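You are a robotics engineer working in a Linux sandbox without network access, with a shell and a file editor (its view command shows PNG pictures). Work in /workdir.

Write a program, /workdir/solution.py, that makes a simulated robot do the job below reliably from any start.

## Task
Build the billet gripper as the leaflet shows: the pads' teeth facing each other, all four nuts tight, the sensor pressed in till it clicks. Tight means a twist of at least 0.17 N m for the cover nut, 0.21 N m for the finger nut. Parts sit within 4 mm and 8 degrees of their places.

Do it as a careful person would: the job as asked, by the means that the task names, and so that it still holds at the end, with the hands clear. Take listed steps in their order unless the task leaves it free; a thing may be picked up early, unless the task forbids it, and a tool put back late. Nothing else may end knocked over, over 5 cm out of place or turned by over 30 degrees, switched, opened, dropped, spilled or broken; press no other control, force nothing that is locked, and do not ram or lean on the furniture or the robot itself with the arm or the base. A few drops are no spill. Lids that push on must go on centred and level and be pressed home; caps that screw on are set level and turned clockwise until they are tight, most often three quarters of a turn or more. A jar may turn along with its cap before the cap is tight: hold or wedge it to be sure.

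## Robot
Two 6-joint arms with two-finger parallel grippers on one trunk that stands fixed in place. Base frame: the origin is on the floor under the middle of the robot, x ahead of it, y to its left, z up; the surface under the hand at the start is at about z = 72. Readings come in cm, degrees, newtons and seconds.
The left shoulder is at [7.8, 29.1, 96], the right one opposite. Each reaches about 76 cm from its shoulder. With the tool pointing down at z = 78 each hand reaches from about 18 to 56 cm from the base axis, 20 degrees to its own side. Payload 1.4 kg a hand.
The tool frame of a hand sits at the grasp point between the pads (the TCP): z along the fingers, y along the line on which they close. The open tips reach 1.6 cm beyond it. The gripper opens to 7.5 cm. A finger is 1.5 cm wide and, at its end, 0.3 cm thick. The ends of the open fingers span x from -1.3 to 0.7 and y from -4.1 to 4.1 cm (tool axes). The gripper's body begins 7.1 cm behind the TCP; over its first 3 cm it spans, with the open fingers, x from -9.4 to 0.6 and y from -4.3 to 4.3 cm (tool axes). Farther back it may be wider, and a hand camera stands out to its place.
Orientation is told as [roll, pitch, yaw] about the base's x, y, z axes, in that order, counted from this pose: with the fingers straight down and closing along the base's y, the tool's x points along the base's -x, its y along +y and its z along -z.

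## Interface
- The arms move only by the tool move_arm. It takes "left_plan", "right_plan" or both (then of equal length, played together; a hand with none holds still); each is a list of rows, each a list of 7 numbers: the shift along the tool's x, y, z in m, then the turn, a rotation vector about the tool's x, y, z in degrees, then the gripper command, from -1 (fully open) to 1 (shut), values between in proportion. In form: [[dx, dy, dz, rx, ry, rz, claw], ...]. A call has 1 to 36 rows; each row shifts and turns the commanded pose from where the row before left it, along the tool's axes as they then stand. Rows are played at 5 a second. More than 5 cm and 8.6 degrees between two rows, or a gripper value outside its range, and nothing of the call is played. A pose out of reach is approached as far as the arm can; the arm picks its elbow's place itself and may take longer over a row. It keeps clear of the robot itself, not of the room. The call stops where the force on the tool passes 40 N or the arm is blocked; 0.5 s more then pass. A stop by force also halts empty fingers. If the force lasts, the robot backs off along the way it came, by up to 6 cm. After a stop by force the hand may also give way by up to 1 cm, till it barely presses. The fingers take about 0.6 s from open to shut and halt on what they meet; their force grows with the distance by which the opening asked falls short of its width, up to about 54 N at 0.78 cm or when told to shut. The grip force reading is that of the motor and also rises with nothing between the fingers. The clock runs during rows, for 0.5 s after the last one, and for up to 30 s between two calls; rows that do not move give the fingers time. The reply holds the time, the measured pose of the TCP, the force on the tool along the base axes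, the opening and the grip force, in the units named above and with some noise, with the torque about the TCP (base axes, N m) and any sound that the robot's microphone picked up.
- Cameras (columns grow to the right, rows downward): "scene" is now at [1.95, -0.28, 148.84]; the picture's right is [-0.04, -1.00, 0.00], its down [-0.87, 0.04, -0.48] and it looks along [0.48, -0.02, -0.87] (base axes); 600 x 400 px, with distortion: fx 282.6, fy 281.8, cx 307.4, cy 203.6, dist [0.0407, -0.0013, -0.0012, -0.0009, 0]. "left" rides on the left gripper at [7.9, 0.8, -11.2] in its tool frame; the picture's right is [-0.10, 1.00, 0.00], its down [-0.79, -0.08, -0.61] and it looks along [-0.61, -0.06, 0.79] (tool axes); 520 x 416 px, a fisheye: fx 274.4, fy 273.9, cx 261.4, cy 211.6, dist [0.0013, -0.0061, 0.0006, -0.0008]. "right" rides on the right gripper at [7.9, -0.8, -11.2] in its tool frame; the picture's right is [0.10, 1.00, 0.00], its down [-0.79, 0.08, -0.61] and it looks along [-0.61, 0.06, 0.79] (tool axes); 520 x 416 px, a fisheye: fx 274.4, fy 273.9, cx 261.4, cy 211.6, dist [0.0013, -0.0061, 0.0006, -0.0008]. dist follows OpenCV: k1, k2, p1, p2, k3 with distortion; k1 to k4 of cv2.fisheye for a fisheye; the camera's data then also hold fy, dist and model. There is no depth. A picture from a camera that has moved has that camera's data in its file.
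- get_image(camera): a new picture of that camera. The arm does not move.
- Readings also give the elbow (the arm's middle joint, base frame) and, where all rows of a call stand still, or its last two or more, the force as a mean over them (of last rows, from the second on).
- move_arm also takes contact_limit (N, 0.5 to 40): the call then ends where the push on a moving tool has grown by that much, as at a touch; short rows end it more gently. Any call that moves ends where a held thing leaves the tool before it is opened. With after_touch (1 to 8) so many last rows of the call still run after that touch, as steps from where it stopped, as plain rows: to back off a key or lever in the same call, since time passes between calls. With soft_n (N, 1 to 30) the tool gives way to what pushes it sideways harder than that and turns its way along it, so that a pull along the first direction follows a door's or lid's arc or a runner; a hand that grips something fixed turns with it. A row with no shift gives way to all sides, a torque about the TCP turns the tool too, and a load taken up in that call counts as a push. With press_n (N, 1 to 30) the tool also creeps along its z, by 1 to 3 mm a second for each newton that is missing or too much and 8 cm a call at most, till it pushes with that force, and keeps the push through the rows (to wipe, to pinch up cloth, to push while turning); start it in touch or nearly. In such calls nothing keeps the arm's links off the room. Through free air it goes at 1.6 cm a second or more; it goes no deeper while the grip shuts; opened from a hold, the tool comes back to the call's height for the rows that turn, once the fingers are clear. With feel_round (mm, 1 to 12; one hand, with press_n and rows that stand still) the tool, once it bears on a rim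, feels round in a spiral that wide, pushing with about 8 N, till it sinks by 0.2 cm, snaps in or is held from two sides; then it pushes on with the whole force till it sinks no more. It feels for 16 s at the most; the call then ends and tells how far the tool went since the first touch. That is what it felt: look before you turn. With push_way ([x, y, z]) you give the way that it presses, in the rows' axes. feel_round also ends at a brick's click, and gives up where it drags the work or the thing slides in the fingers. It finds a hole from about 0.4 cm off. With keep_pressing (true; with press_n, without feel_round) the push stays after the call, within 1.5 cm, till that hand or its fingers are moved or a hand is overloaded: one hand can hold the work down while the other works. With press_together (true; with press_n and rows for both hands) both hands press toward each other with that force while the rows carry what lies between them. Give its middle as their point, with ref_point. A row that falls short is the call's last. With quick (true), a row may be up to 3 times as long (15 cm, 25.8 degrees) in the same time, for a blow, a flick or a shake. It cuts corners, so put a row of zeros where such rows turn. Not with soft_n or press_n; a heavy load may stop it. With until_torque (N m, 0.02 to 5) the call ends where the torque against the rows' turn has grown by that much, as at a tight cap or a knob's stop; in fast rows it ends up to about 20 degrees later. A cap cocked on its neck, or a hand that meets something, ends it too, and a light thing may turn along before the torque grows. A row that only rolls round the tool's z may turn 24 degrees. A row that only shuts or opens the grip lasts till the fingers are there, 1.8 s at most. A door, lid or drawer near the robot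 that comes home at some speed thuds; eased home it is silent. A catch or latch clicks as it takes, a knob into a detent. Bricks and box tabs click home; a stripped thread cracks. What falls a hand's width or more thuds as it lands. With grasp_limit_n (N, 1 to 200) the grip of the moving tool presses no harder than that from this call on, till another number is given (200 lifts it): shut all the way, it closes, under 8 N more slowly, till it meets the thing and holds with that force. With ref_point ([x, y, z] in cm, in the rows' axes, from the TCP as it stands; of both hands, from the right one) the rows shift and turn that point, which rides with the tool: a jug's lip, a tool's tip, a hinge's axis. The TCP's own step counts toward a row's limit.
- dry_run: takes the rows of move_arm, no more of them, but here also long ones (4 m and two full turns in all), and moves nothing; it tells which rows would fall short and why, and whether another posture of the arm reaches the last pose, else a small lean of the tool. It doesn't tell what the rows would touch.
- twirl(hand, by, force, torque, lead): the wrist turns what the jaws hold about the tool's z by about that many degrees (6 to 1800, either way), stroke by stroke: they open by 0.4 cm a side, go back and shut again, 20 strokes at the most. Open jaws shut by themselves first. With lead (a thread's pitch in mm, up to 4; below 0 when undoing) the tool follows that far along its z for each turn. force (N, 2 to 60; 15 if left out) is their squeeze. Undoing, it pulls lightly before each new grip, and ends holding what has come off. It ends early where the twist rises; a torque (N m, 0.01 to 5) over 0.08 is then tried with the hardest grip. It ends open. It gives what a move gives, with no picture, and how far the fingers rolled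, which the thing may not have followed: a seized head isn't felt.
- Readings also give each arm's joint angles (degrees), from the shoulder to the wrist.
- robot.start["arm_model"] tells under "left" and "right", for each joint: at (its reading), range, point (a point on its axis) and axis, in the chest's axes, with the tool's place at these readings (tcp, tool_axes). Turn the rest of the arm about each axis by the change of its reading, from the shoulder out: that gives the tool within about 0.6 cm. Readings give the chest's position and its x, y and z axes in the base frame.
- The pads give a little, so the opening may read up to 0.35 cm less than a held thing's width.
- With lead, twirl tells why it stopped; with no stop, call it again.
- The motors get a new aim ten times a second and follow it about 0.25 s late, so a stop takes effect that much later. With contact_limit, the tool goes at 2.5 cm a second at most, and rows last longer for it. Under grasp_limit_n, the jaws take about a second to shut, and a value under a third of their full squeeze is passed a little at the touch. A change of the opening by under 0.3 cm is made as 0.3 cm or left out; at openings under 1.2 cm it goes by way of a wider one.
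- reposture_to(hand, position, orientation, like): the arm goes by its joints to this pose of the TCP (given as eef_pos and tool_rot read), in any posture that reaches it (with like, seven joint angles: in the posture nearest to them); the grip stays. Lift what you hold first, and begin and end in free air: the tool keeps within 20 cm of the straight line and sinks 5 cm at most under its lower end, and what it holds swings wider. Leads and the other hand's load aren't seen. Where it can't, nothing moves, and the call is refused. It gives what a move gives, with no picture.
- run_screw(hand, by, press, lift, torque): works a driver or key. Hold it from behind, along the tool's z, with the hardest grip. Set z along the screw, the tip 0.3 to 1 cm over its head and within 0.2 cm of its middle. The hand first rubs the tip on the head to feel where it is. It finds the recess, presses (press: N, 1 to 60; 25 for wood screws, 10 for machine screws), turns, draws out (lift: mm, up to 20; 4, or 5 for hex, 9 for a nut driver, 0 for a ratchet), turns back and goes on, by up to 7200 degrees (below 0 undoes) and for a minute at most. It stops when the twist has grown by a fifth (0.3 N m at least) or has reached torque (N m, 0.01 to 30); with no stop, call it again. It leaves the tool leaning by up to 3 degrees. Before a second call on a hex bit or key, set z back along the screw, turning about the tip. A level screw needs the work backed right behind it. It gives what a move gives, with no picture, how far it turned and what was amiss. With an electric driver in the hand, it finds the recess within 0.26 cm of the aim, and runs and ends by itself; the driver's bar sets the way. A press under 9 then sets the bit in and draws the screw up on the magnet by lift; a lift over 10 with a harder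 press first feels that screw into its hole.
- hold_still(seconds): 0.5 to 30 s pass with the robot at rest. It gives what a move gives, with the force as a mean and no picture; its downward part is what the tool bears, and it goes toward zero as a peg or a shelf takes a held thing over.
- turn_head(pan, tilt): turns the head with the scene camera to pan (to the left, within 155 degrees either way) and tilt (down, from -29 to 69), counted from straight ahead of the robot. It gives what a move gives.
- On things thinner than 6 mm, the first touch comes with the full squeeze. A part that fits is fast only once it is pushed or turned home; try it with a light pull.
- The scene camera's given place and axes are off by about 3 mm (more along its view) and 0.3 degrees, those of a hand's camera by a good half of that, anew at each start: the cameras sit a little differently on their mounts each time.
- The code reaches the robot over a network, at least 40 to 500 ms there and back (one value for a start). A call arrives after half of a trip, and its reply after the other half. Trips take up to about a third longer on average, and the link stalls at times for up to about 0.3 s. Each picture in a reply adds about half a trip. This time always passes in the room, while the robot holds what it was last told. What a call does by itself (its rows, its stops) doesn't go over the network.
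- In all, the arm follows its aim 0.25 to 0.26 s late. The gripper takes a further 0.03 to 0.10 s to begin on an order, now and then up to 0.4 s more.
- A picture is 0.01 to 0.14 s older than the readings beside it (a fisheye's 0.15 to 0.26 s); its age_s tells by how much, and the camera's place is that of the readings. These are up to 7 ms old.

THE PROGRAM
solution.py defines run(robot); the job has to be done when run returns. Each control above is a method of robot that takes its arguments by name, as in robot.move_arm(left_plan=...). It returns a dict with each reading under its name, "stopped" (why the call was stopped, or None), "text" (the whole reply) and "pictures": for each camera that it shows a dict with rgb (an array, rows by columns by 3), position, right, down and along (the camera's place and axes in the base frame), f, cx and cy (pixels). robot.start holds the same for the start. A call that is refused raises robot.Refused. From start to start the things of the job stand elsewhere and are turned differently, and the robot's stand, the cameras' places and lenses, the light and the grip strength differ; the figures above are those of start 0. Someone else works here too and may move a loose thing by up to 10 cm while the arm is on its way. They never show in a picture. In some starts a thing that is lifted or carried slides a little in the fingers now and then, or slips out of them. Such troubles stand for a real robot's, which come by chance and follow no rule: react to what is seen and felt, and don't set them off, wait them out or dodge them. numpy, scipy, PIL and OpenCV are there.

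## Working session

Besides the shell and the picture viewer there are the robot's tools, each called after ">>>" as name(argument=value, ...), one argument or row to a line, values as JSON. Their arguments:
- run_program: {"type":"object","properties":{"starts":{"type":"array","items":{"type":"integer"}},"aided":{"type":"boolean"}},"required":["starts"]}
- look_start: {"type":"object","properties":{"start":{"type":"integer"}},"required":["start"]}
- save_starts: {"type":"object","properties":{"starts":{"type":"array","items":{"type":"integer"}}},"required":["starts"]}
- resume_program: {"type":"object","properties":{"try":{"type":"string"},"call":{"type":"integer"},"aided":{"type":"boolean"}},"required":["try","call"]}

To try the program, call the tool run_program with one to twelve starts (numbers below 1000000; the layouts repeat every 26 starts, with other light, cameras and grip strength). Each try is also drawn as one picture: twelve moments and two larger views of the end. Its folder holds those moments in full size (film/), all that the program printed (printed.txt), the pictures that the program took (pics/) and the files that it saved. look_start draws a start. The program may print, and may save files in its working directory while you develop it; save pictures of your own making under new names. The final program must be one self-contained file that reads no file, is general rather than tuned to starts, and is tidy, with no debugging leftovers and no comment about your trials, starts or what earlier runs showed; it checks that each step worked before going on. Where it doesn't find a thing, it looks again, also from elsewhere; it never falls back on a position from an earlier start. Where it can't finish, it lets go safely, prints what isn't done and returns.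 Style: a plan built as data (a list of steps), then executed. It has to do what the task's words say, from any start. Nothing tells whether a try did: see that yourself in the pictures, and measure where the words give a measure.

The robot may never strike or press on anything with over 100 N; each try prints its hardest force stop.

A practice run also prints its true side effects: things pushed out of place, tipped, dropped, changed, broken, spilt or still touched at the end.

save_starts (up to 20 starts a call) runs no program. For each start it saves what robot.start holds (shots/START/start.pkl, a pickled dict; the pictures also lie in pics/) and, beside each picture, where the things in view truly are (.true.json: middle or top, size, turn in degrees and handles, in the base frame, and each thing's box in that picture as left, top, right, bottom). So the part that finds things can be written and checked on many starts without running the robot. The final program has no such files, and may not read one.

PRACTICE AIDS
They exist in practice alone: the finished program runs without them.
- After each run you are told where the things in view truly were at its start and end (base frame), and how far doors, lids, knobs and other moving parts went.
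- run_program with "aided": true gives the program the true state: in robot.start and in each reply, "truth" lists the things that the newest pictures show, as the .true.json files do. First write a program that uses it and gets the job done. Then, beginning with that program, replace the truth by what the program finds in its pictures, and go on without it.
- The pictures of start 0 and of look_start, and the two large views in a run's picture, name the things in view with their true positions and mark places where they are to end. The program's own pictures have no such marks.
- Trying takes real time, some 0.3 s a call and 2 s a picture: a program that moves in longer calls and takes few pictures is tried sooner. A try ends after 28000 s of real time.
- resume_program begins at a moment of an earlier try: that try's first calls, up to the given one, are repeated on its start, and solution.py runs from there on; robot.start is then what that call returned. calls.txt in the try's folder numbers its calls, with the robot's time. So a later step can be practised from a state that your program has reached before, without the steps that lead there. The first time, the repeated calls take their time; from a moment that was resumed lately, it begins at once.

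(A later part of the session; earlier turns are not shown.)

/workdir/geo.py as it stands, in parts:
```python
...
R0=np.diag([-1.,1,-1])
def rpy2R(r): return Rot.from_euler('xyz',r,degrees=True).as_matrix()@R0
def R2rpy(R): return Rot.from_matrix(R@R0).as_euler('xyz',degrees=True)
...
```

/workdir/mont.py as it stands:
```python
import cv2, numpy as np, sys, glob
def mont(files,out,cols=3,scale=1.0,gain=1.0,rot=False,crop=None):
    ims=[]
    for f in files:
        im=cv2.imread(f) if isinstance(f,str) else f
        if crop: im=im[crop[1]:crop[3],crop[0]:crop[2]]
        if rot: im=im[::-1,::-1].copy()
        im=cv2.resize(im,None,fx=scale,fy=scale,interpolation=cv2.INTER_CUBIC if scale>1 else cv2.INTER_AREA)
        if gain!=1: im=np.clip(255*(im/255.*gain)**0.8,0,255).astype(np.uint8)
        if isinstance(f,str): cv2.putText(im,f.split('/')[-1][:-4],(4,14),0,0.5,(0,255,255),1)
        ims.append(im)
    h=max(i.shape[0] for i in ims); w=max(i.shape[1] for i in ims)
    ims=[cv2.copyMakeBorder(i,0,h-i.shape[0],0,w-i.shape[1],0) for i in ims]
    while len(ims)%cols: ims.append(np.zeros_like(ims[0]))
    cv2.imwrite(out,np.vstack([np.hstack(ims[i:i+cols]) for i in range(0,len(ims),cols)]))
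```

View /workdir/v/a.png

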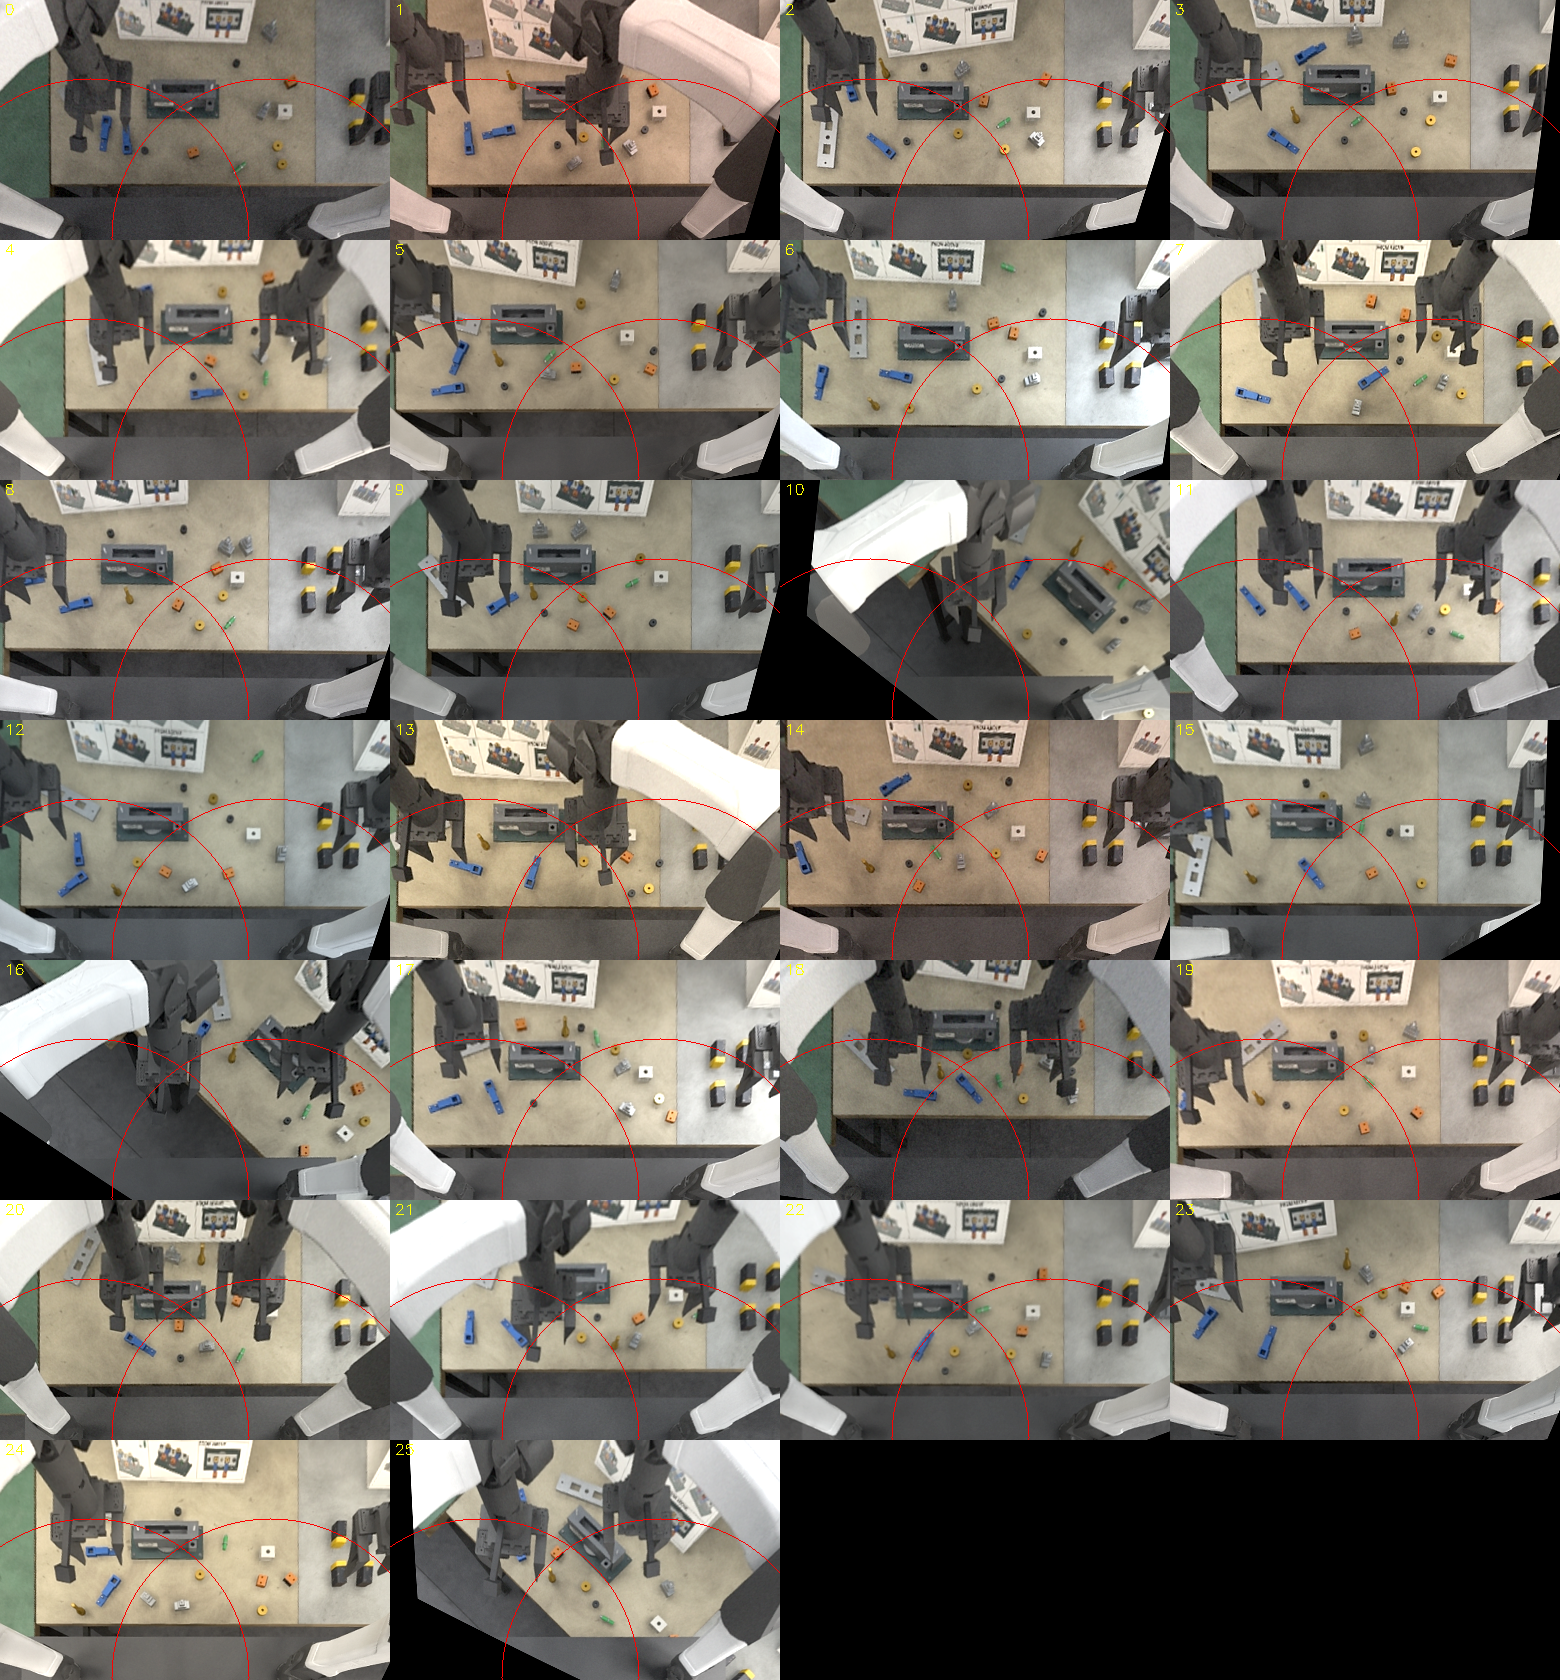

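```bash
cd /workdir; cat > mot.py <<'E'
import numpy as np, pickle
from geo import *
SIDE={'left':1.,'right':-1.}
LO=np.array([-148,-88,2,-88,2,-118.]);HI=np.array([173,118,175,88,178,118.])
L1,L2,A2,L3,L4,XT=26.4,np.hypot(24.5,6.0),np.arctan2(6.0,24.5),7.404,16.635,4.4
def Rx(a): c,s=np.cos(a),np.sin(a); return np.array([[1,0,0],[0,c,-s],[0,s,c]])
def Ry(a): c,s=np.cos(a),np.sin(a); return np.array([[c,0,s],[0,1,0],[-s,0,c]])
def Rz(a): c,s=np.cos(a),np.sin(a); return np.array([[c,-s,0],[s,c,0],[0,0,1]])
def chain(h,q):
    g=SIDE[h]; q=np.radians(q); B=np.array([6.01,30*g,96.01]); R1=Rz(-g*q[0])
    S=B+R1@[2.,0,0]; E=S+R1@Ry(q[1])@[0,0,L1]; F=E+R1@Ry(q[1]+q[2])@[-6.0,0,24.5]
    R4=R1@Ry(q[1]+q[2]+q[3]-np.pi); W=F+R4@[0,0,-L3]; R5=R4@Rx(g*(q[4]-np.pi/2)); R=R5@Rz(g*q[5])@R0
    p=W+R@[XT,0,L4]; n=R1[:,1]
    return p,R,np.array([B,S,E,F,W,W]),np.array([[0,0,-g],n,n,n,g*R4[:,0],g*R5[:,2]])
def fk(h,q): return chain(h,q)[:2]
def jac(h,q):
    p,R,P,A=chain(h,q); return np.vstack([np.cross(A,p-P).T,A.T])
def ik(h,p,R):
    g=SIDE[h]; W=p-R@[XT,0,L4]-[6.01,30*g,96.01]; a=np.arctan2(W[1],W[0]); M=Rz(-a)@R@R0
    b=np.arctan2(M[0,2],M[2,2]); c=-np.arcsin(M[1,2]); d=np.arctan2(M[1,0],M[1,1])
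    r=np.hypot(W[0],W[1])-2+L3*np.sin(b); z=W[2]+L3*np.cos(b)
    k=(r*r+z*z-L1*L1-L2*L2)/(2*L1*L2)
    if abs(k)>1: return None
    e=np.arccos(k); q1=np.arctan2(r,z)-np.arctan2(L2*np.sin(e),L1+L2*np.cos(e)); q2=e+A2
    return np.degrees([-g*a,q1,q2,b+np.pi-q1-q2,np.pi/2+g*c,g*d])
def pose(p,yaw,tilt): return np.array(p,float),Rz(np.radians(yaw))@Ry(np.radians(-tilt))@R0
def qread(r,h): return ik(h,np.array(r[h+'_eef_pos']),rpy2R(r[h+'_tool_rot']))
class Ex:
    def __init__(s,robot):
        s.robot=robot; s.log=[]; s.r=robot.start; s.claw={'left':-1,'right':-1}
        s.cmd={h:(np.array(s.r[h+'_eef_pos']),rpy2R(s.r[h+'_tool_rot'])) for h in SIDE}
    def rows(s,h,poses,**kw):
        p0,Ra=s.cmd[h]; rows=[]
        for p,R in poses:
            rows.append([*map(float,Ra.T@(p-p0)/100),*map(float,Rot.from_matrix(Ra.T@R).as_rotvec(degrees=True)),s.claw[h]]); p0,Ra=p,R
        s.cmd[h]=(p0,Ra)
        for i in range(0,len(rows),36): r=s.robot.move_arm(**{h+'_plan':rows[i:i+36]},**kw)
        s.r=r; s.log.append(dict(kind='move',h=h,cmd=s.cmd[h],n=len(rows),r={k:v for k,v in r.items() if k!='pictures'}))
        if r['stopped']: print('STOP',r['stopped'])
        return r
    def goq(s,h,q,hold=0,**kw):
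        q0=ik(h,*s.cmd[h]); n=int(max(1,np.ceil(np.abs(q-q0).max()/4)))
        while True:
            P=[fk(h,q0+(q-q0)*i/n) for i in range(n+1)]
            if all(np.linalg.norm(a[0]-b[0])<3 and Rot.from_matrix(a[1].T@b[1]).magnitude()<0.14 for a,b in zip(P,P[1:])): break
            n+=1
        return s.rows(h,P[1:]+[P[-1]]*hold,**kw)
    def go(s,h,p,yaw,tilt,**kw):
        q=ik(h,*pose(p,yaw,tilt))
        if q is None or (q<LO+2).any() or (q>HI-2).any() or q[2]<22: print('UNREACH',h,p,yaw,tilt,q); return None
        return s.goq(h,q,**kw)
    def pic(s,c):
        r=s.robot.get_image(camera=c); s.log.append(dict(kind='pic',h=c,pic=r['pictures'][c],truth=r.get('truth'),r={k:v for k,v in s.r.items() if k!='pictures'},cmd=dict(s.cmd))); return r['pictures'][c]
    def save(s): pickle.dump(s.log,open('log.pkl','wb'))
E
python3 -c "
from mot import *
np.set_printoptions(precision=3,suppress=True,linewidth=150)
for i in (0,1,10,25):
  s=pickle.load(open(f'shots/{i}/start.pkl','rb'))
  for h in SIDE:
    m=s['arm_model'][h]; q=np.array(m['at'])[[0,1,3,4,5,6]]; p,R=fk(h,q); print(p-np.array(m['tcp'])-s['chest position'],R2rpy(R)-s[h+'_tool_rot'],qread(s,h)-q)
"
cat > solution.py <<'E'
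import sys; sys.path.insert(0,'/workdir')
from mot import *
def run(robot):
    x=Ex(robot); rng=np.random.default_rng(0)
    for h,p,yaw,tilt in (('right',[48,-20,90],15,30),('left',[40,20,86],-10,5)):
        x.go(h,p,yaw,tilt,hold=2)
        q=ik(h,*x.cmd[h])
        for d in [0.2]*8+[-0.2]*16+[0.2]*10:
            q=q+d*np.array([1,1,-1,1,2,2]); x.goq(h,q,hold=2)
        robot.hold_still(seconds=5); x.goq(h,q,hold=2)
        q0=q.copy()
        for k in range(40):
            q=q0+rng.normal(size=6)*(1 if k<25 else 3); x.goq(h,q,hold=2)
        x.go(h,[30,40*SIDE[h],95],0,0)
    x.save()
E
```

```text
[ 0.003 -0.001 -0.006] [-0.032 -0.003  0.01 ] [ 0.043 -0.     0.01   0.008  0.028  0.033]
[ 0.001 -0.002 -0.004] [ 0.01  -0.017  0.017] [-0.009 -0.034  0.007  0.037  0.018  0.009]
[-0.01  -0.017  0.005] [ 0.008 -0.    -0.01 ] [-0.015 -0.048  0.067 -0.02  -0.008 -0.005]
[-0.017 -0.006 -0.003] [-0.011  0.027  0.052] [-0.001 -0.043  0.069 -0.053  0.011  0.051]
[0.001 0.005 0.021] [ 0.05  -0.026  0.013] [-0.03  -0.063  0.066 -0.028 -0.051 -0.043]
[-0.004  0.01   0.018] [ 0.032 -0.023 -0.025] [ 0.013 -0.025  0.024 -0.015  0.036 -0.012]
[0.011 0.014 0.   ] [-0.009  0.019  0.053] [ 0.008 -0.013  0.013 -0.008  0.019 -0.045]
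[ 0.011  0.006 -0.004] [ 0.022 -0.016  0.051] [ 0.024 -0.019  0.041  0.003  0.012  0.074]
```

>>> run_program(
  starts=[0,1],
)

```text
start 0: the program ran to its end; ended at 206 s after 156 calls; force stops 0; side effects: none; picture: runs/005_start0/film.png
truly, at the start (base frame, cm): wedge piston middle [43.3, 30.2, 75.4], turned 148.0 degrees; cover plate middle [57.0, 30.2, 72.5], turned -58.0 degrees; jaw slider middle [47.1, -27.3, 74.8], turned -29.0 degrees; gripper finger middle [39.0, 17.6, 72.8], turned 94.0 degrees; toothed pad middle [33.6, -4.4, 72.8], turned -162.0 degrees; jaw slider middle [72.5, -29.4, 74.8], turned -133.0 degrees; gripper finger middle [40.1, 24.7, 72.8], turned -99.0 degrees; toothed pad middle [56.7, -36.6, 72.8], turned -154.0 degrees; cover nut middle [62.9, -18.6, 72.7], turned 8.0 degrees; finger nut middle [29.8, -33.5, 72.7], turned 145.0 degrees; cover nut middle [34.5, 11.5, 72.7], turned -35.0 degrees; finger nut middle [35.8, -32.0, 72.7], turned 116.0 degrees; jaw sensor middle [28.8, -19.5, 72.8], turned -141.0 degrees; short billet middle [39.8, -57.5, 73.6], turned -87.0 degrees; short billet middle [39.8, -66.0, 73.6], turned -94.0 degrees; short billet middle [52.8, -57.5, 73.6], turned 88.0 degrees
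truly, at the end (base frame, cm): wedge piston middle [43.3, 30.2, 75.4], turned 148.0 degrees; cover plate middle [57.0, 30.2, 72.5], turned -58.0 degrees; jaw slider middle [47.1, -27.3, 74.8], turned -29.0 degrees; gripper finger middle [39.0, 17.6, 72.8], turned 94.0 degrees; toothed pad middle [33.6, -4.4, 72.8], turned -162.0 degrees; jaw slider middle [72.5, -29.4, 74.8], turned -133.0 degrees; gripper finger middle [40.1, 24.7, 72.8], turned -99.0 degrees; toothed pad middle [56.7, -36.6, 72.8], turned -154.0 degrees; cover nut middle [62.9, -18.6, 72.7], turned 8.0 degrees; finger nut middle [29.8, -33.5, 72.7], turned 145.0 degrees; cover nut middle [34.5, 11.5, 72.7], turned -35.0 degrees; finger nut middle [35.8, -32.0, 72.7], turned 116.0 degrees; jaw sensor middle [28.8, -19.5, 72.8], turned -141.0 degrees; short billet middle [39.8, -57.5, 73.6], turned -87.0 degrees; short billet middle [39.8, -66.0, 73.6], turned -94.0 degrees; short billet middle [52.8, -57.5, 73.6], turned 88.0 degrees

start 1: the program ran to its end; ended at 231 s after 156 calls; force stops 0; side effects: none; picture: runs/005_start1/film.png
truly, at the start (base frame, cm): wedge piston middle [56.5, 19.2, 75.4], turned 70.0 degrees; cover plate middle [68.3, 39.0, 72.5], turned 95.0 degrees; jaw slider middle [30.3, -1.3, 74.8], turned 127.0 degrees; gripper finger middle [39.2, 33.9, 72.8], turned 96.0 degrees; toothed pad middle [57.1, -17.6, 72.8], turned 52.0 degrees; jaw slider middle [35.4, -19.6, 74.8], turned 38.0 degrees; gripper finger middle [40.9, 23.9, 72.8], turned -169.0 degrees; toothed pad middle [54.3, -27.2, 72.8], turned 115.0 degrees; cover nut middle [36.6, 4.2, 72.7], turned 148.0 degrees; finger nut middle [50.9, -14.1, 72.7], turned -34.0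 degrees; cover nut middle [41.4, -24.7, 72.7], turned 177.0 degrees; finger nut middle [39.1, -4.4, 72.7], turned 12.0 degrees; jaw sensor middle [37.5, -11.1, 72.8], turned -90.0 degrees
truly, at the end (base frame, cm): wedge piston middle [56.5, 19.2, 75.4], turned 70.0 degrees; cover plate middle [68.3, 39.0, 72.5], turned 95.0 degrees; jaw slider middle [30.3, -1.3, 74.8], turned 127.0 degrees; gripper finger middle [39.2, 33.9, 72.8], turned 96.0 degrees; toothed pad middle [57.1, -17.6, 72.8], turned 52.0 degrees; jaw slider middle [35.4, -19.6, 74.8], turned 38.0 degrees; gripper finger middle [40.9, 23.9, 72.8], turned -169.0 degrees; toothed pad middle [54.3, -27.2, 72.8], turned 115.0 degrees; cover nut middle [36.6, 4.2, 72.7], turned 148.0 degrees; finger nut middle [50.9, -14.1, 72.7], turned -34.0 degrees; cover nut middle [41.4, -24.7, 72.7], turned 177.0 degrees; finger nut middle [39.1, -4.4, 72.7], turned 12.0 degrees; jaw sensor middle [37.5, -11.1, 72.8], turned -90.0 degrees; short billet middle [39.8, -52.5, 73.6], turned -87.0 degrees; short billet middle [39.8, -61.0, 73.6], turned -94.0 degrees; short billet middle [52.8, -52.5, 73.6], turned 88.0 degrees
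```

```bash
cd /workdir; cat > plot.py <<'E'
import numpy as np, cv2
def plots(L,out,cols=3,w=480,h=260):
    ims=[]
    for title,series in L:
        im=np.full((h,w,3),255,np.uint8)
        xs=np.concatenate([np.asarray(s[0],float) for s in series]);ys=np.concatenate([np.asarray(s[1],float) for s in series])
        x0,x1,y0,y1=xs.min(),xs.max()+1e-9,ys.min(),ys.max()+1e-9
        f=lambda x,y:(int(40+(x-x0)/(x1-x0)*(w-50)),int(h-20-(y-y0)/(y1-y0)*(h-40)))
        if y0<0<y1: cv2.line(im,f(x0,0),f(x1,0),(200,200,200))
        if x0<0<x1: cv2.line(im,f(0,y0),f(0,y1),(200,200,200))
        for s,c in zip(series,[(255,0,0),(0,0,255),(0,160,0),(0,0,0),(200,0,200),(0,160,200)]*5):
            P=[f(a,b) for a,b in zip(s[0],s[1])]
            for p in P: cv2.circle(im,p,2,c,-1)
            if len(s)>2: cv2.polylines(im,[np.array(P)],False,c)
        for t,p in((title,(45,12)),(f'{y1:.2f}',(0,25)),(f'{y0:.2f}',(0,h-20)),(f'{x0:.2f}',(35,h-4)),(f'{x1:.2f}',(w-50,h-4))): cv2.putText(im,t,p,0,0.4,(0,0,0))
        ims.append(im)
    while len(ims)%cols: ims.append(ims[0]*0)
    cv2.imwrite(out,np.vstack([np.hstack(ims[i:i+cols]) for i in range(0,len(ims),cols)]))
E
python3 -c "
from mot import *
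from plot import *
L=pickle.load(open('runs/005_start0/log.pkl','rb'))
out=[]
for h in('right',):
    l=[e for e in L if e['h']==h][:-1]
    qc=np.array([ik(h,*e['cmd']) for e in l]); q=np.array([qread(e['r'],h) for e in l])
    tau=np.array([jac(h,a).T@np.r_[np.array(e['r'][h+'_force'])/100,e['r'][h+'_torque']] for a,e in zip(q,l)])
    n=np.arange(len(l))
    for j in range(6): out.append((f'{h} j{j}',[(n,qc[:,j],1),(n,q[:,j],1)]))
    for j in range(6): out.append((f'{h} tau vs err j{j}',[((qc-q)[:,j],tau[:,j])]))
plots(out,'v/a.png')
"
```

```text
(no output)
```

View /workdir/v/a.png

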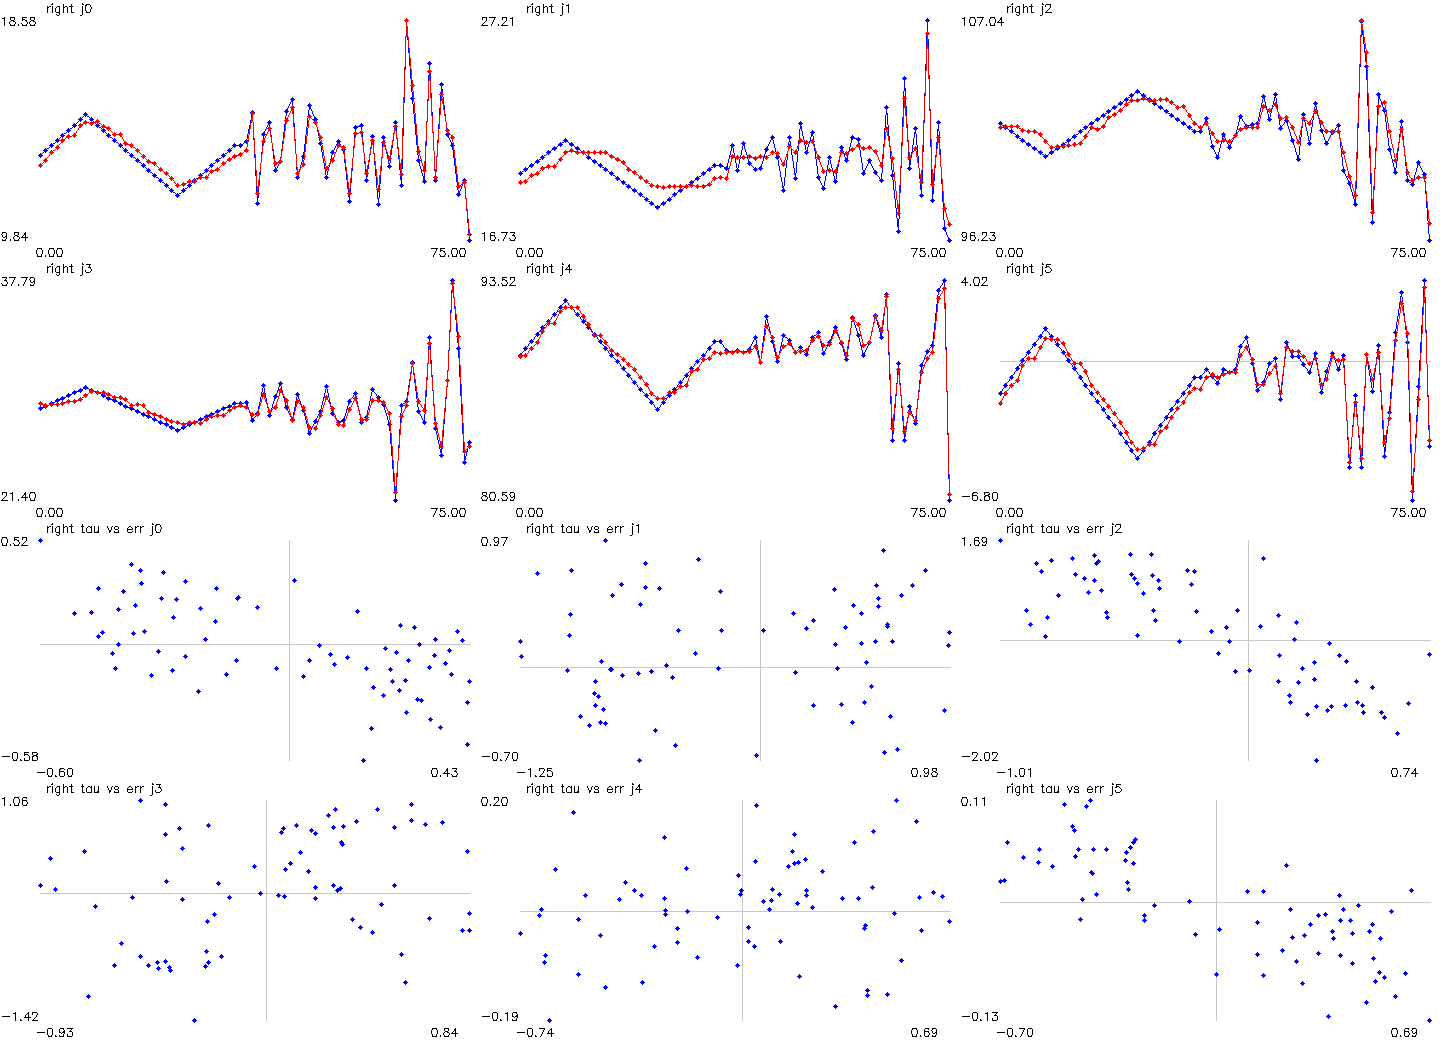

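```bash
cd /workdir; python3 -c "
from mot import *
np.set_printoptions(precision=2,suppress=True,linewidth=200,floatmode='fixed',sign=' ')
for run,h in(('005_start0','right'),('005_start1','left')):
    L=pickle.load(open(f'runs/{run}/log.pkl','rb'))
    l=[e for e in L if e['h']==h][:-1]
    qc=np.array([ik(h,*e['cmd']) for e in l]); q=np.array([qread(e['r'],h) for e in l])
    for i in list(range(1,24))+list(range(33,58)) if h=='right' else range(50,70): print(i,qc[i]-q[i-1],q[i]-q[i-1],qc[i]-q[i],np.array(l[i]['r'][h+'_force']),l[i]['r'][h+'_torque'])
print(l[5]['r']['text'])
"
```

```text
1 [ 0.59  0.62 -0.01 -0.21  0.50  0.91] [ 0.18  0.08  0.08 -0.16  0.09  0.51] [ 0.41  0.54 -0.09 -0.05  0.41  0.40] [-1.60 -0.30  0.90] [0.0, 0.01, 0.03]
2 [ 0.61  0.74 -0.29  0.15  0.81  0.80] [ 0.33  0.25 -0.04  0.08  0.42  0.37] [ 0.28  0.48 -0.24  0.07  0.39  0.44] [-2.90 -1.20 -0.80] [0.06, -0.03, 0.03]
3 [ 0.48  0.68 -0.44  0.27  0.79  0.84] [ 0.20  0.09  0.02 -0.01  0.35  0.26] [ 0.28  0.60 -0.46  0.28  0.44  0.58] [-3.10 -1.70 -0.10] [-0.01, -0.05, 0.06]
4 [ 0.48  0.80 -0.66  0.48  0.84  0.98] [ 0.25  0.28 -0.18  0.11  0.62  0.74] [ 0.23  0.52 -0.48  0.37  0.21  0.24] [-3.60 -0.90  0.00] [-0.02, -0.05, -0.01]
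5 [ 0.43  0.72 -0.68  0.57  0.61  0.64] [ 0.19  0.06 -0.07  0.11  0.49  0.34] [ 0.24  0.66 -0.61  0.46  0.12  0.30] [-3.90 -1.30 -0.20] [0.02, 0.0, 0.02]
6 [ 0.44  0.86 -0.81  0.66  0.52  0.70] [ 0.01  0.01 -0.01  0.00  0.01  0.01] [ 0.43  0.86 -0.80  0.66  0.52  0.69] [-2.60 -2.00 -1.40] [-0.01, -0.03, 0.07]
7 [ 0.63  1.06 -1.00  0.86  0.92  1.09] [ 0.43  0.32 -0.14  0.13  0.70  0.55] [ 0.20  0.73 -0.86  0.72  0.21  0.55] [-3.10 -1.40 -0.90] [-0.01, -0.04, 0.05]
8 [ 0.40  0.93 -1.06  0.92  0.61  0.95] [ 0.09  0.33 -0.35  0.33  0.24  0.44] [ 0.31  0.60 -0.72  0.60  0.38  0.51] [-3.20 -1.50 -1.10] [-0.01, -0.06, 0.02]
9 [ 0.11  0.40 -0.52  0.40 -0.02  0.11] [-0.03  0.12 -0.30  0.27 -0.02 -0.03] [ 0.14  0.28 -0.22  0.12 -0.01  0.14] [-3.30 -1.00 -0.50] [0.01, -0.07, 0.01]
10 [-0.06  0.08 -0.02 -0.08 -0.41 -0.26] [ 0.07 -0.10  0.06 -0.05 -0.01 -0.03] [-0.13  0.18 -0.08 -0.02 -0.39 -0.23] [ 0.00 -0.20  0.10] [-0.02, -0.01, 0.0]
11 [-0.33 -0.02  0.12 -0.22 -0.79 -0.63] [-0.20 -0.00 -0.00 -0.01 -0.50 -0.18] [-0.12 -0.02  0.13 -0.21 -0.29 -0.46] [ 0.60  0.80  1.70] [-0.04, 0.07, -0.04]
12 [-0.32 -0.22  0.33 -0.41 -0.69 -0.86] [-0.04  0.00  0.05 -0.17 -0.51 -0.56] [-0.28 -0.22  0.27 -0.24 -0.18 -0.29] [ 1.40  0.10 -0.20] [0.06, 0.01, -0.03]
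13 [-0.48 -0.42  0.47 -0.44 -0.58 -0.69] [-0.27  0.02  0.07 -0.20 -0.63 -0.41] [-0.21 -0.44  0.40 -0.25  0.04 -0.28] [ 2.30  1.00  1.10] [-0.01, 0.01, 0.0]
14 [-0.41 -0.64  0.60 -0.45 -0.36 -0.68] [ 0.00 -0.01  0.04 -0.03  0.00  0.00] [-0.42 -0.63  0.56 -0.42 -0.36 -0.69] [ 2.90  0.50  1.30] [0.01, 0.02, -0.03]
15 [-0.62 -0.83  0.76 -0.62 -0.76 -1.09] [-0.37 -0.01  0.31 -0.10 -0.43 -0.41] [-0.25 -0.81  0.44 -0.52 -0.33 -0.68] [ 2.80  1.50  0.40] [0.0, 0.04, -0.03]
16 [-0.45 -1.01  0.64 -0.72 -0.73 -1.08] [-0.07 -0.19  0.48 -0.48 -0.48 -0.68] [-0.38 -0.82  0.17 -0.24 -0.26 -0.40] [ 3.60  1.10 -0.60] [-0.03, 0.04, -0.04]
17 [-0.58 -1.02  0.37 -0.44 -0.66 -0.80] [-0.20 -0.14 -0.10  0.05 -0.20 -0.34] [-0.38 -0.88  0.47 -0.49 -0.46 -0.46] [ 3.00  1.80  0.60] [-0.02, 0.01, -0.05]
18 [-0.58 -1.08  0.67 -0.69 -0.86 -0.86] [-0.22 -0.15  0.13 -0.06 -0.31 -0.37] [-0.36 -0.93  0.54 -0.62 -0.55 -0.49] [ 3.30  1.70  0.50] [-0.01, 0.06, -0.08]
19 [-0.56 -1.13  0.74 -0.82 -0.95 -0.89] [-0.22 -0.33  0.47 -0.53 -0.32 -0.36] [-0.33 -0.80  0.28 -0.30 -0.62 -0.53] [ 6.40  1.30  0.30] [-0.03, 0.1, -0.07]
20 [-0.53 -1.00  0.48 -0.50 -1.02 -0.93] [-0.06 -0.14  0.15 -0.10 -0.28 -0.31] [-0.48 -0.86  0.33 -0.40 -0.74 -0.62] [ 3.80  1.40  0.00] [-0.03, 0.05, -0.05]
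21 [-0.68 -1.06  0.53 -0.60 -1.14 -1.02] [-0.23 -0.21  0.19 -0.15 -0.47 -0.45] [-0.45 -0.85  0.34 -0.45 -0.67 -0.57] [ 3.80  1.20 -0.20] [-0.03, 0.05, -0.07]
22 [-0.65 -1.05  0.54 -0.65 -1.07 -0.97] [-0.19 -0.22  0.30 -0.25 -0.41 -0.51] [-0.46 -0.83  0.24 -0.40 -0.66 -0.47] [ 3.30  1.60  0.60] [-0.02, 0.04, -0.07]
23 [-0.66 -1.03  0.44 -0.60 -1.06 -0.87] [-0.20 -0.18  0.17 -0.15 -0.51 -0.51] [-0.46 -0.85  0.28 -0.45 -0.55 -0.36] [ 3.30  1.00  0.30] [0.0, 0.04, -0.06]
33 [ 0.52  0.81 -1.04  0.72  0.67  0.84] [ 0.14  0.13 -0.45  0.42  0.08  0.47] [ 0.38  0.68 -0.60  0.31  0.59  0.38] [-2.50 -0.90 -0.20] [0.02, -0.04, 0.03]
34 [ 0.58  0.88 -0.80  0.51  0.99  0.78] [ 0.14  0.27 -0.41  0.23  0.32  0.21] [ 0.43  0.61 -0.39  0.28  0.67  0.57] [-3.80 -1.40 -0.80] [0.06, -0.03, 0.02]
35 [ 0.43  0.61 -0.39  0.28  0.67  0.57] [ 0.05  0.06 -0.16  0.10 -0.02 -0.04] [ 0.38  0.55 -0.23  0.19  0.69  0.61] [-3.40 -1.10  0.20] [0.04, -0.08, 0.09]
36 [ 0.51  0.42  0.41  0.29  0.16  0.97] [ 0.16 -0.06  0.20 -0.14  0.03  0.57] [ 0.35  0.48  0.21  0.44  0.13  0.40] [ 1.40  0.20  0.70] [0.05, -0.04, 0.08]
37 [ 1.53  1.55 -1.14 -0.93  0.04  0.08] [ 1.50  1.03 -0.51 -0.52 -0.00  0.17] [ 0.03  0.52 -0.62 -0.42  0.04 -0.09] [-4.00 -1.40 -0.30] [-0.03, 0.01, -0.03]
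38 [-3.59 -0.64 -1.17  0.12  0.12 -0.44] [-3.18 -0.05 -0.39  0.04  0.10 -0.15] [-0.41 -0.59 -0.77  0.08  0.02 -0.29] [-0.60  0.30 -1.80] [-0.01, 0.0, -0.01]
39 [ 2.32  0.67  0.34  2.18 -0.10  0.38] [ 2.07  0.02  0.07  1.50 -0.10  0.13] [ 0.26  0.64  0.27  0.67 -0.00  0.25] [ 0.60  0.00  1.40] [-0.02, -0.04, 0.02]
40 [ 0.75 -0.30 -0.34 -1.62  0.20  0.12] [ 0.52  0.03 -0.06 -1.27  0.05  0.11] [ 0.23 -0.34 -0.28 -0.35  0.16  0.00] [ 0.60 -0.60 -0.30] [0.01, 0.01, 0.06]
41 [-1.69 -0.64  0.30  1.12  0.83  0.14] [-1.42 -0.08  0.30  0.28  0.30 -0.02] [-0.27 -0.56  0.01  0.84  0.53  0.15] [ 1.70  0.90 -0.20] [0.0, 0.0, 0.01]
42 [ 0.09 -0.48  0.95  1.79 -0.94  1.31] [ 0.07  0.06  0.30  1.23 -0.93  0.85] [ 0.01 -0.54  0.65  0.56 -0.02  0.46] [ 2.40  1.30  0.70] [-0.03, -0.03, 0.02]
43 [ 2.01  0.37  0.13 -1.25  2.70  0.91] [ 1.65 -0.02  0.07 -0.73  2.12  0.39] [ 0.36  0.39  0.07 -0.52  0.58  0.52] [-4.30 -2.20  0.30] [0.0, -0.01, 0.04]
44 [ 0.82  0.92  0.16 -1.41 -0.88 -0.79] [ 0.53  0.25  0.03 -1.49 -0.62 -0.59] [ 0.29  0.67  0.13  0.07 -0.26 -0.20] [ 0.00 -0.20  1.00] [0.0, 0.04, 0.0]
45 [-2.80 -0.25  0.20  1.98 -1.44 -1.52] [-2.63 -0.05  0.01  1.45 -1.18 -1.25] [-0.18 -0.20  0.20  0.52 -0.26 -0.27] [-0.40  0.30 -0.70] [-0.03, -0.04, -0.05]
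46 [ 0.68 -1.77  1.51 -0.67  1.26  0.13] [ 0.34 -0.53  1.00 -0.48  0.62  0.03] [ 0.34 -1.24  0.51 -0.18  0.64  0.10] [ 3.20  0.50 -0.80] [0.02, -0.02, -0.02]
47 [ 2.36  1.25 -0.60 -1.89  0.36  1.04] [ 1.93  0.85 -0.17 -1.48  0.19  0.56] [ 0.43  0.40 -0.42 -0.41  0.17  0.49] [-2.70 -1.60  0.60] [-0.01, 0.02, 0.08]
48 [-0.15 -1.54  0.76  0.47 -0.54  0.74] [-0.26 -0.29  0.30 -0.10 -0.53  0.30] [ 0.11 -1.25  0.47  0.57 -0.01  0.44] [ 4.70  0.90 -1.30] [-0.03, -0.01, 0.04]
49 [-0.85  1.37 -1.17  1.26  0.27 -1.58] [-0.60  0.59 -0.69  1.00  0.09 -1.32] [-0.25  0.79 -0.48  0.26  0.18 -0.27] [-3.60 -0.90 -1.00] [0.03, -0.05, -0.06]
50 [-1.58 -0.58 -0.09  2.18 -0.19  2.51] [-1.21 -0.10  0.03  1.35  0.03  2.29] [-0.37 -0.49 -0.12  0.83 -0.22  0.23] [ 0.70  0.70 -0.30] [-0.01, -0.05, -0.03]
51 [ 0.62  0.46 -1.13 -1.20  0.79 -0.43] [ 0.28  0.02 -0.47 -0.84  0.61 -0.20] [ 0.34  0.44 -0.66 -0.36  0.18 -0.23] [-2.80 -1.50 -0.20] [0.01, 0.01, -0.02]
52 [ 0.79 -1.72 -1.57 -1.02  0.43 -0.27] [ 0.62 -0.73 -0.75 -1.23  0.24  0.01] [ 0.16 -0.99 -0.83  0.20  0.19 -0.28] [ 0.40  0.50 -0.60] [0.06, 0.03, -0.01]
53 [-0.16 -1.48  1.39  0.32 -1.02 -0.65] [-0.09 -0.71  1.17 -0.06 -0.55 -0.24] [-0.08 -0.77  0.22  0.39 -0.47 -0.40] [ 1.60  0.90 -0.20] [-0.03, 0.0, -0.03]
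54 [-2.16  0.69 -1.23  1.78  0.16 -0.82] [-1.85  0.05 -0.22  1.18  0.07 -0.38] [-0.31  0.64 -1.01  0.60  0.09 -0.44] [-3.70 -0.90 -1.60] [0.01, 0.0, 0.02]
55 [ 2.63 -0.50  0.99  1.21  1.01  0.52] [ 2.38 -0.05  0.59  0.86  0.84  0.25] [ 0.25 -0.46  0.40  0.35  0.17  0.28] [ 1.20 -0.30 -0.10] [-0.01, -0.05, 0.06]
56 [ 0.34  1.15 -0.94 -1.80 -0.80 -1.66] [ 0.04  0.91 -0.55 -1.56 -0.72 -1.27] [ 0.30  0.24 -0.39 -0.24 -0.08 -0.39] [-3.30 -0.60 -0.20] [-0.02, -0.02, -0.01]
57 [-1.91 -0.35 -1.03  0.16 -0.99  0.65] [-1.63 -0.03 -0.42 -0.04 -0.77  0.24] [-0.28 -0.32 -0.62  0.20 -0.22  0.41] [-2.60 -0.30 -1.70] [-0.01, -0.06, 0.01]
50 [ 1.56 -0.10 -0.17 -0.22  0.78 -0.39] [ 1.30 -0.05 -0.00  0.01  0.49 -0.20] [ 0.26 -0.05 -0.16 -0.24  0.29 -0.19] [ 0.60 -0.30  0.80] [-0.01, -0.02, 0.01]
51 [-0.40 -1.44  0.06 -0.09  0.58 -0.24] [-0.28 -0.61  0.03  0.00  0.26 -0.09] [-0.12 -0.84  0.04 -0.09  0.32 -0.15] [ 0.60 -1.00 -1.50] [-0.02, -0.01, 0.04]
52 [-0.09 -0.40  0.58 -1.57 -1.08  0.43] [-0.07  0.07 -0.08 -0.60 -0.92  0.22] [-0.02 -0.47  0.66 -0.97 -0.16  0.21] [ 1.00 -0.30  0.20] [0.0, 0.01, 0.0]
53 [ 1.13  0.88 -0.78 -0.69  0.69 -0.05] [ 1.01  0.30 -0.37 -0.06  0.52  0.01] [ 0.12  0.58 -0.40 -0.63  0.17 -0.05] [-3.90  1.80 -0.30] [0.0, 0.0, -0.07]
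54 [ 0.35  0.93 -1.68  2.83 -0.04 -0.91] [ 0.18  0.13 -0.80  2.29 -0.02 -0.40] [ 0.17  0.80 -0.88  0.54 -0.02 -0.51] [-2.10  0.90 -1.00] [-0.01, 0.0, 0.03]
55 [-0.05  0.13  0.28 -1.27  1.22  1.36] [-0.04  0.01 -0.07 -0.73  0.89  1.15] [-0.00  0.12  0.35 -0.54  0.33  0.22] [ 1.50  0.00 -0.10] [-0.04, 0.0, -0.03]
56 [-2.85  2.17  1.66 -1.13 -1.33 -1.75] [-2.66  1.48  1.23 -0.53 -1.05 -1.24] [-0.19  0.69  0.44 -0.60 -0.28 -0.51] [ 0.20  0.10  1.80] [0.03, 0.05, 0.03]
57 [ 1.30 -1.96 -1.27  0.59  0.90  0.07] [ 1.22 -0.87 -0.59  0.41  0.52  0.01] [ 0.09 -1.09 -0.68  0.18  0.38  0.06] [ 1.30 -0.40 -1.90] [-0.05, -0.03, -0.03]
58 [ 0.70  0.92 -1.01 -1.24  0.96  1.17] [ 0.69  0.09 -0.32 -1.18  0.74  0.87] [ 0.01  0.83 -0.69 -0.06  0.22  0.30] [-3.90  1.80  0.40] [-0.03, -0.02, -0.02]
59 [-0.49  0.63 -0.68 -0.94 -1.59 -0.30] [-0.32 -0.05 -0.00 -0.62 -1.34 -0.13] [-0.17  0.67 -0.68 -0.32 -0.25 -0.17] [-1.20  0.00  0.10] [0.04, 0.03, 0.01]
60 [-1.20 -0.98 -0.57  0.54 -0.39  0.08] [-1.02 -0.03 -0.11  0.61 -0.25  0.09] [-0.18 -0.95 -0.46 -0.06 -0.13 -0.01] [-0.10 -0.50 -2.70] [0.01, -0.01, 0.01]
61 [ 3.00 -1.90 -0.11 -1.19  2.47 -0.11] [ 2.73 -1.20 -0.01 -0.86  1.97  0.01] [ 0.27 -0.70 -0.10 -0.33  0.49 -0.11] [ 1.80  0.40 -1.10] [-0.02, 0.02, -0.02]
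62 [ 2.67 -2.54  1.61  2.75 -2.18  1.37] [ 2.62 -1.87  1.10  2.39 -1.61  1.03] [ 0.05 -0.67  0.51  0.36 -0.57  0.34] [ 4.10 -0.20 -0.40] [0.02, -0.05, -0.01]
63 [-9.05  8.97 -4.60  1.79 -2.85  2.04] [-9.20  8.58 -4.18  1.43 -2.66  1.54] [ 0.16  0.39 -0.42  0.36 -0.19  0.50] [-4.40  1.30 -0.30] [0.01, -0.02, -0.05]
64 [  3.32  -5.49   3.76   0.90   2.21 -11.85] [  3.39  -4.71   3.47   0.54   2.05 -11.11] [-0.07 -0.79  0.30  0.36  0.16 -0.74] [ 3.50 -1.10 -0.20] [-0.06, 0.0, 0.02]
65 [-1.20 -0.71 -1.19 -0.63  4.17  7.71] [-0.88 -0.05 -0.57 -0.27  3.88  7.43] [-0.31 -0.67 -0.62 -0.37  0.29  0.29] [-1.40  0.40 -2.50] [-0.06, 0.03, -0.06]
66 [-2.50  2.94  3.95 -3.57  3.57 -0.32] [-2.29  2.14  3.95 -3.45  3.25 -0.06] [-0.21  0.80  0.01 -0.13  0.33 -0.26] [-2.70 -0.20  1.80] [-0.02, 0.02, 0.01]
67 [ 0.85 -3.82 -0.01 -2.04 -0.14 -1.90] [ 0.63 -2.98  0.10 -1.53 -0.14 -1.39] [ 0.22 -0.84 -0.11 -0.52 -0.00 -0.51] [ 0.00  0.30 -1.70] [0.02, 0.03, 0.02]
68 [  6.49   1.26  -3.81   5.54 -10.35   6.25] [  6.37   0.60  -3.36   4.95 -10.14   6.16] [ 0.12  0.66 -0.44  0.59 -0.21  0.10] [-2.00  1.30  0.60] [0.0, -0.06, -0.01]
69 [-2.93 -2.60  2.27  0.52  6.60  2.02] [-2.67 -1.81  1.92  0.26  6.37  1.53] [-0.26 -0.79  0.35  0.26  0.22  0.49] [ 2.80 -0.30 -1.00] [-0.04, 0.01, -0.04]
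time: 125.4
left_eef_pos: [40.04, 19.9, 85.99]
left_tool_rot: [1.3, -5.0, -9.1]
left_force: [-2.7, 2.6, 0.4]
left_mean force: [-3.22, 1.25, -0.13]
left_torque: [-0.08, -0.03, -0.02]
left_opening: 7.5
left_gripper_force: 0.0
left_joint angles: [16.6, 27.7, 0.0, 97.1, 50.3, 92.0, 7.5]
left_elbow: [19.7, 25.91, 119.39]
right_eef_pos: [30.48, -39.8, 94.76]
right_tool_rot: [0.3, -0.3, -0.1]
right_force: [3.3, 0.0, 0.1]
right_mean force: [2.38, -0.14, 0.64]
right_torque: [0.0, -0.06, 0.01]
right_opening: 7.5
right_gripper_force: 0.1
right_joint angles: [-19.0, 7.5, 0.0, 103.9, 68.4, 89.6, -18.8]
right_elbow: [11.12, -31.8, 122.2]
left joints allow a turn about the tool's z of: [130.0, -110.0]
chest position: [0.02, 0.01, 96.0]
chest axes: [[1.0, 0.0, 0.0], [0.0, 1.0, 0.0], [0.0, 0.0, 1.0]]
head pan, tilt: [8.6, 60.9]
```

```bash
cd /workdir; cat > solution.py <<'E'
import sys; sys.path.insert(0,'/workdir')
from mot import *
def ok(h,p,yaw,tilt):
    q=ik(h,*pose(p,yaw,tilt)); return not(q is None or (q<LO+2).any() or (q>HI-2).any() or q[2]<24)
def run(robot):
    x=Ex(robot); rng=np.random.default_rng(0)
    for h in SIDE: x.go(h,[22,52*SIDE[h],97],50*SIDE[h],0)
    x.pic('scene')
    for h in SIDE:
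        x.go(h,[40,15*SIDE[h],95],0,10); n=0
        while n<22:
            p=np.array([50,-1,85])+rng.uniform([-12,-12,0],[4,12,6]); yaw=rng.uniform(-75,75)-25*SIDE[h]; tilt=rng.uniform(-15,38)
            if not ok(h,p,yaw,tilt): continue
            P,R=pose(p,yaw,tilt); d=np.array([51,-1,77])-(P+R@[7.9,0,-11.2]); d=R.T@d/np.linalg.norm(d)
            if d@[-0.2,0,0.98]<0.85: continue
            x.go(h,p,yaw,tilt,hold=2); x.pic(h); n+=1
            if n in(3,9,15): x.pic('scene')
        x.go(h,[40,15*SIDE[h],95],0,10)
        tg=[(43.3,30.2,82),(39.5,21,78),(57,30.2,78),(34.5,11.5,78)] if h=='left' else [(47.1,-27.3,81),(48.4,-34.7,79),(56.7,-36.6,78),(33,-33,78),(28.8,-19.5,77.5),(33.6,-4.4,77.5)]
        for t in tg:
            x.go(h,[t[0]-8,t[1],92],0,10)
            for yaw,tilt in((-80,15),(-29,30),(0,0),(61,25),(100,0)):
                for tl in(tilt,tilt+12,tilt+24):
                    p=np.array([t[0],t[1],max(t[2],81 if t[0]>40 and t[0]<50 else 0)])
                    if h=='left' and t[0]<50: p[2]=max(p[2],81.5)
                    if tl<=36 and ok(h,p,yaw,tl):
                        x.go(h,p+[0,0,3],yaw,tl) ; x.go(h,p,yaw,tl,hold=2); x.pic(h); x.go(h,p+[0,0,3],yaw,tl); break
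        x.go(h,[22,52*SIDE[h],97],50*SIDE[h],0)
    x.save()
E
```

```text
(no output)
```

>>> run_program(
  starts=[0],
  aided=true,
)

```text
start 0: the program ran to its end; ended at 520 s after 306 calls; force stops 0; side effects: none; picture: runs/006_start0/film.png
truly, at the start (base frame, cm): wedge piston middle [43.3, 30.2, 75.4], turned 148.0 degrees; cover plate middle [57.0, 30.2, 72.5], turned -58.0 degrees; jaw slider middle [47.1, -27.3, 74.8], turned -29.0 degrees; gripper finger middle [39.0, 17.6, 72.8], turned 94.0 degrees; toothed pad middle [33.6, -4.4, 72.8], turned -162.0 degrees; jaw slider middle [72.5, -29.4, 74.8], turned -133.0 degrees; gripper finger middle [40.1, 24.7, 72.8], turned -99.0 degrees; toothed pad middle [56.7, -36.6, 72.8], turned -154.0 degrees; cover nut middle [62.9, -18.6, 72.7], turned 8.0 degrees; finger nut middle [29.8, -33.5, 72.7], turned 145.0 degrees; cover nut middle [34.5, 11.5, 72.7], turned -35.0 degrees; finger nut middle [35.8, -32.0, 72.7], turned 116.0 degrees; jaw sensor middle [28.8, -19.5, 72.8], turned -141.0 degrees; short billet middle [39.8, -57.5, 73.6], turned -87.0 degrees; short billet middle [39.8, -66.0, 73.6], turned -94.0 degrees; short billet middle [52.8, -57.5, 73.6], turned 88.0 degrees
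truly, at the end (base frame, cm): wedge piston middle [43.3, 30.2, 75.4], turned 148.0 degrees; cover plate middle [57.0, 30.2, 72.5], turned -58.0 degrees; jaw slider middle [47.1, -27.3, 74.8], turned -29.0 degrees; gripper finger middle [39.0, 17.6, 72.8], turned 94.0 degrees; toothed pad middle [33.6, -4.4, 72.8], turned -162.0 degrees; jaw slider middle [72.5, -29.4, 74.8], turned -133.0 degrees; gripper finger middle [40.1, 24.7, 72.8], turned -99.0 degrees; toothed pad middle [56.7, -36.6, 72.8], turned -154.0 degrees; cover nut middle [62.9, -18.6, 72.7], turned 8.0 degrees; finger nut middle [29.8, -33.5, 72.7], turned 145.0 degrees; cover nut middle [34.5, 11.5, 72.7], turned -35.0 degrees; finger nut middle [35.8, -32.0, 72.7], turned 116.0 degrees; jaw sensor middle [28.8, -19.5, 72.8], turned -141.0 degrees; short billet middle [39.8, -57.5, 73.6], turned -87.0 degrees; short billet middle [39.8, -66.0, 73.6], turned -94.0 degrees; short billet middle [52.8, -57.5, 73.6], turned 88.0 degrees
```

```bash
cd /workdir; cat runs/006_start0/printed.txt | head; python3 -c "
from mont import *
from mot import *
L=[e for e in pickle.load(open('runs/006_start0/log.pkl','rb')) if e['kind']=='pic']
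print(len(L),''.join(e['h'][0] for e in L))
def im(i,crop=None):
    a=L[i]['pic']['rgb'][:,:,::-1]
    if L[i]['h']!='scene': a=a[::-1,::-1]
    if crop: a=a[crop[1]:crop[3],crop[0]:crop[2]]
    a=a.copy(); cv2.putText(a,str(i),(4,14),0,0.5,(0,255,255),1); return a
mont([im(i,(0,100,520,416)) for i in (1,2,3,5,6,7,8,9,10,12,13,14)],'v/a.png',gain=1.3)
mont([im(i,(110,170,410,416)) for i in range(26,len(L)) if L[i]['h']=='left'],'v/b.png',gain=1.3,cols=5)
"
```

```text
99 slllsllllllsllllllsllllllllllllllllllllllllllrrrsrrrrrrsrrrrrrsrrrrrrrrrrrrrrrrrrrrrrrrrrrrrrrrrrrr
```

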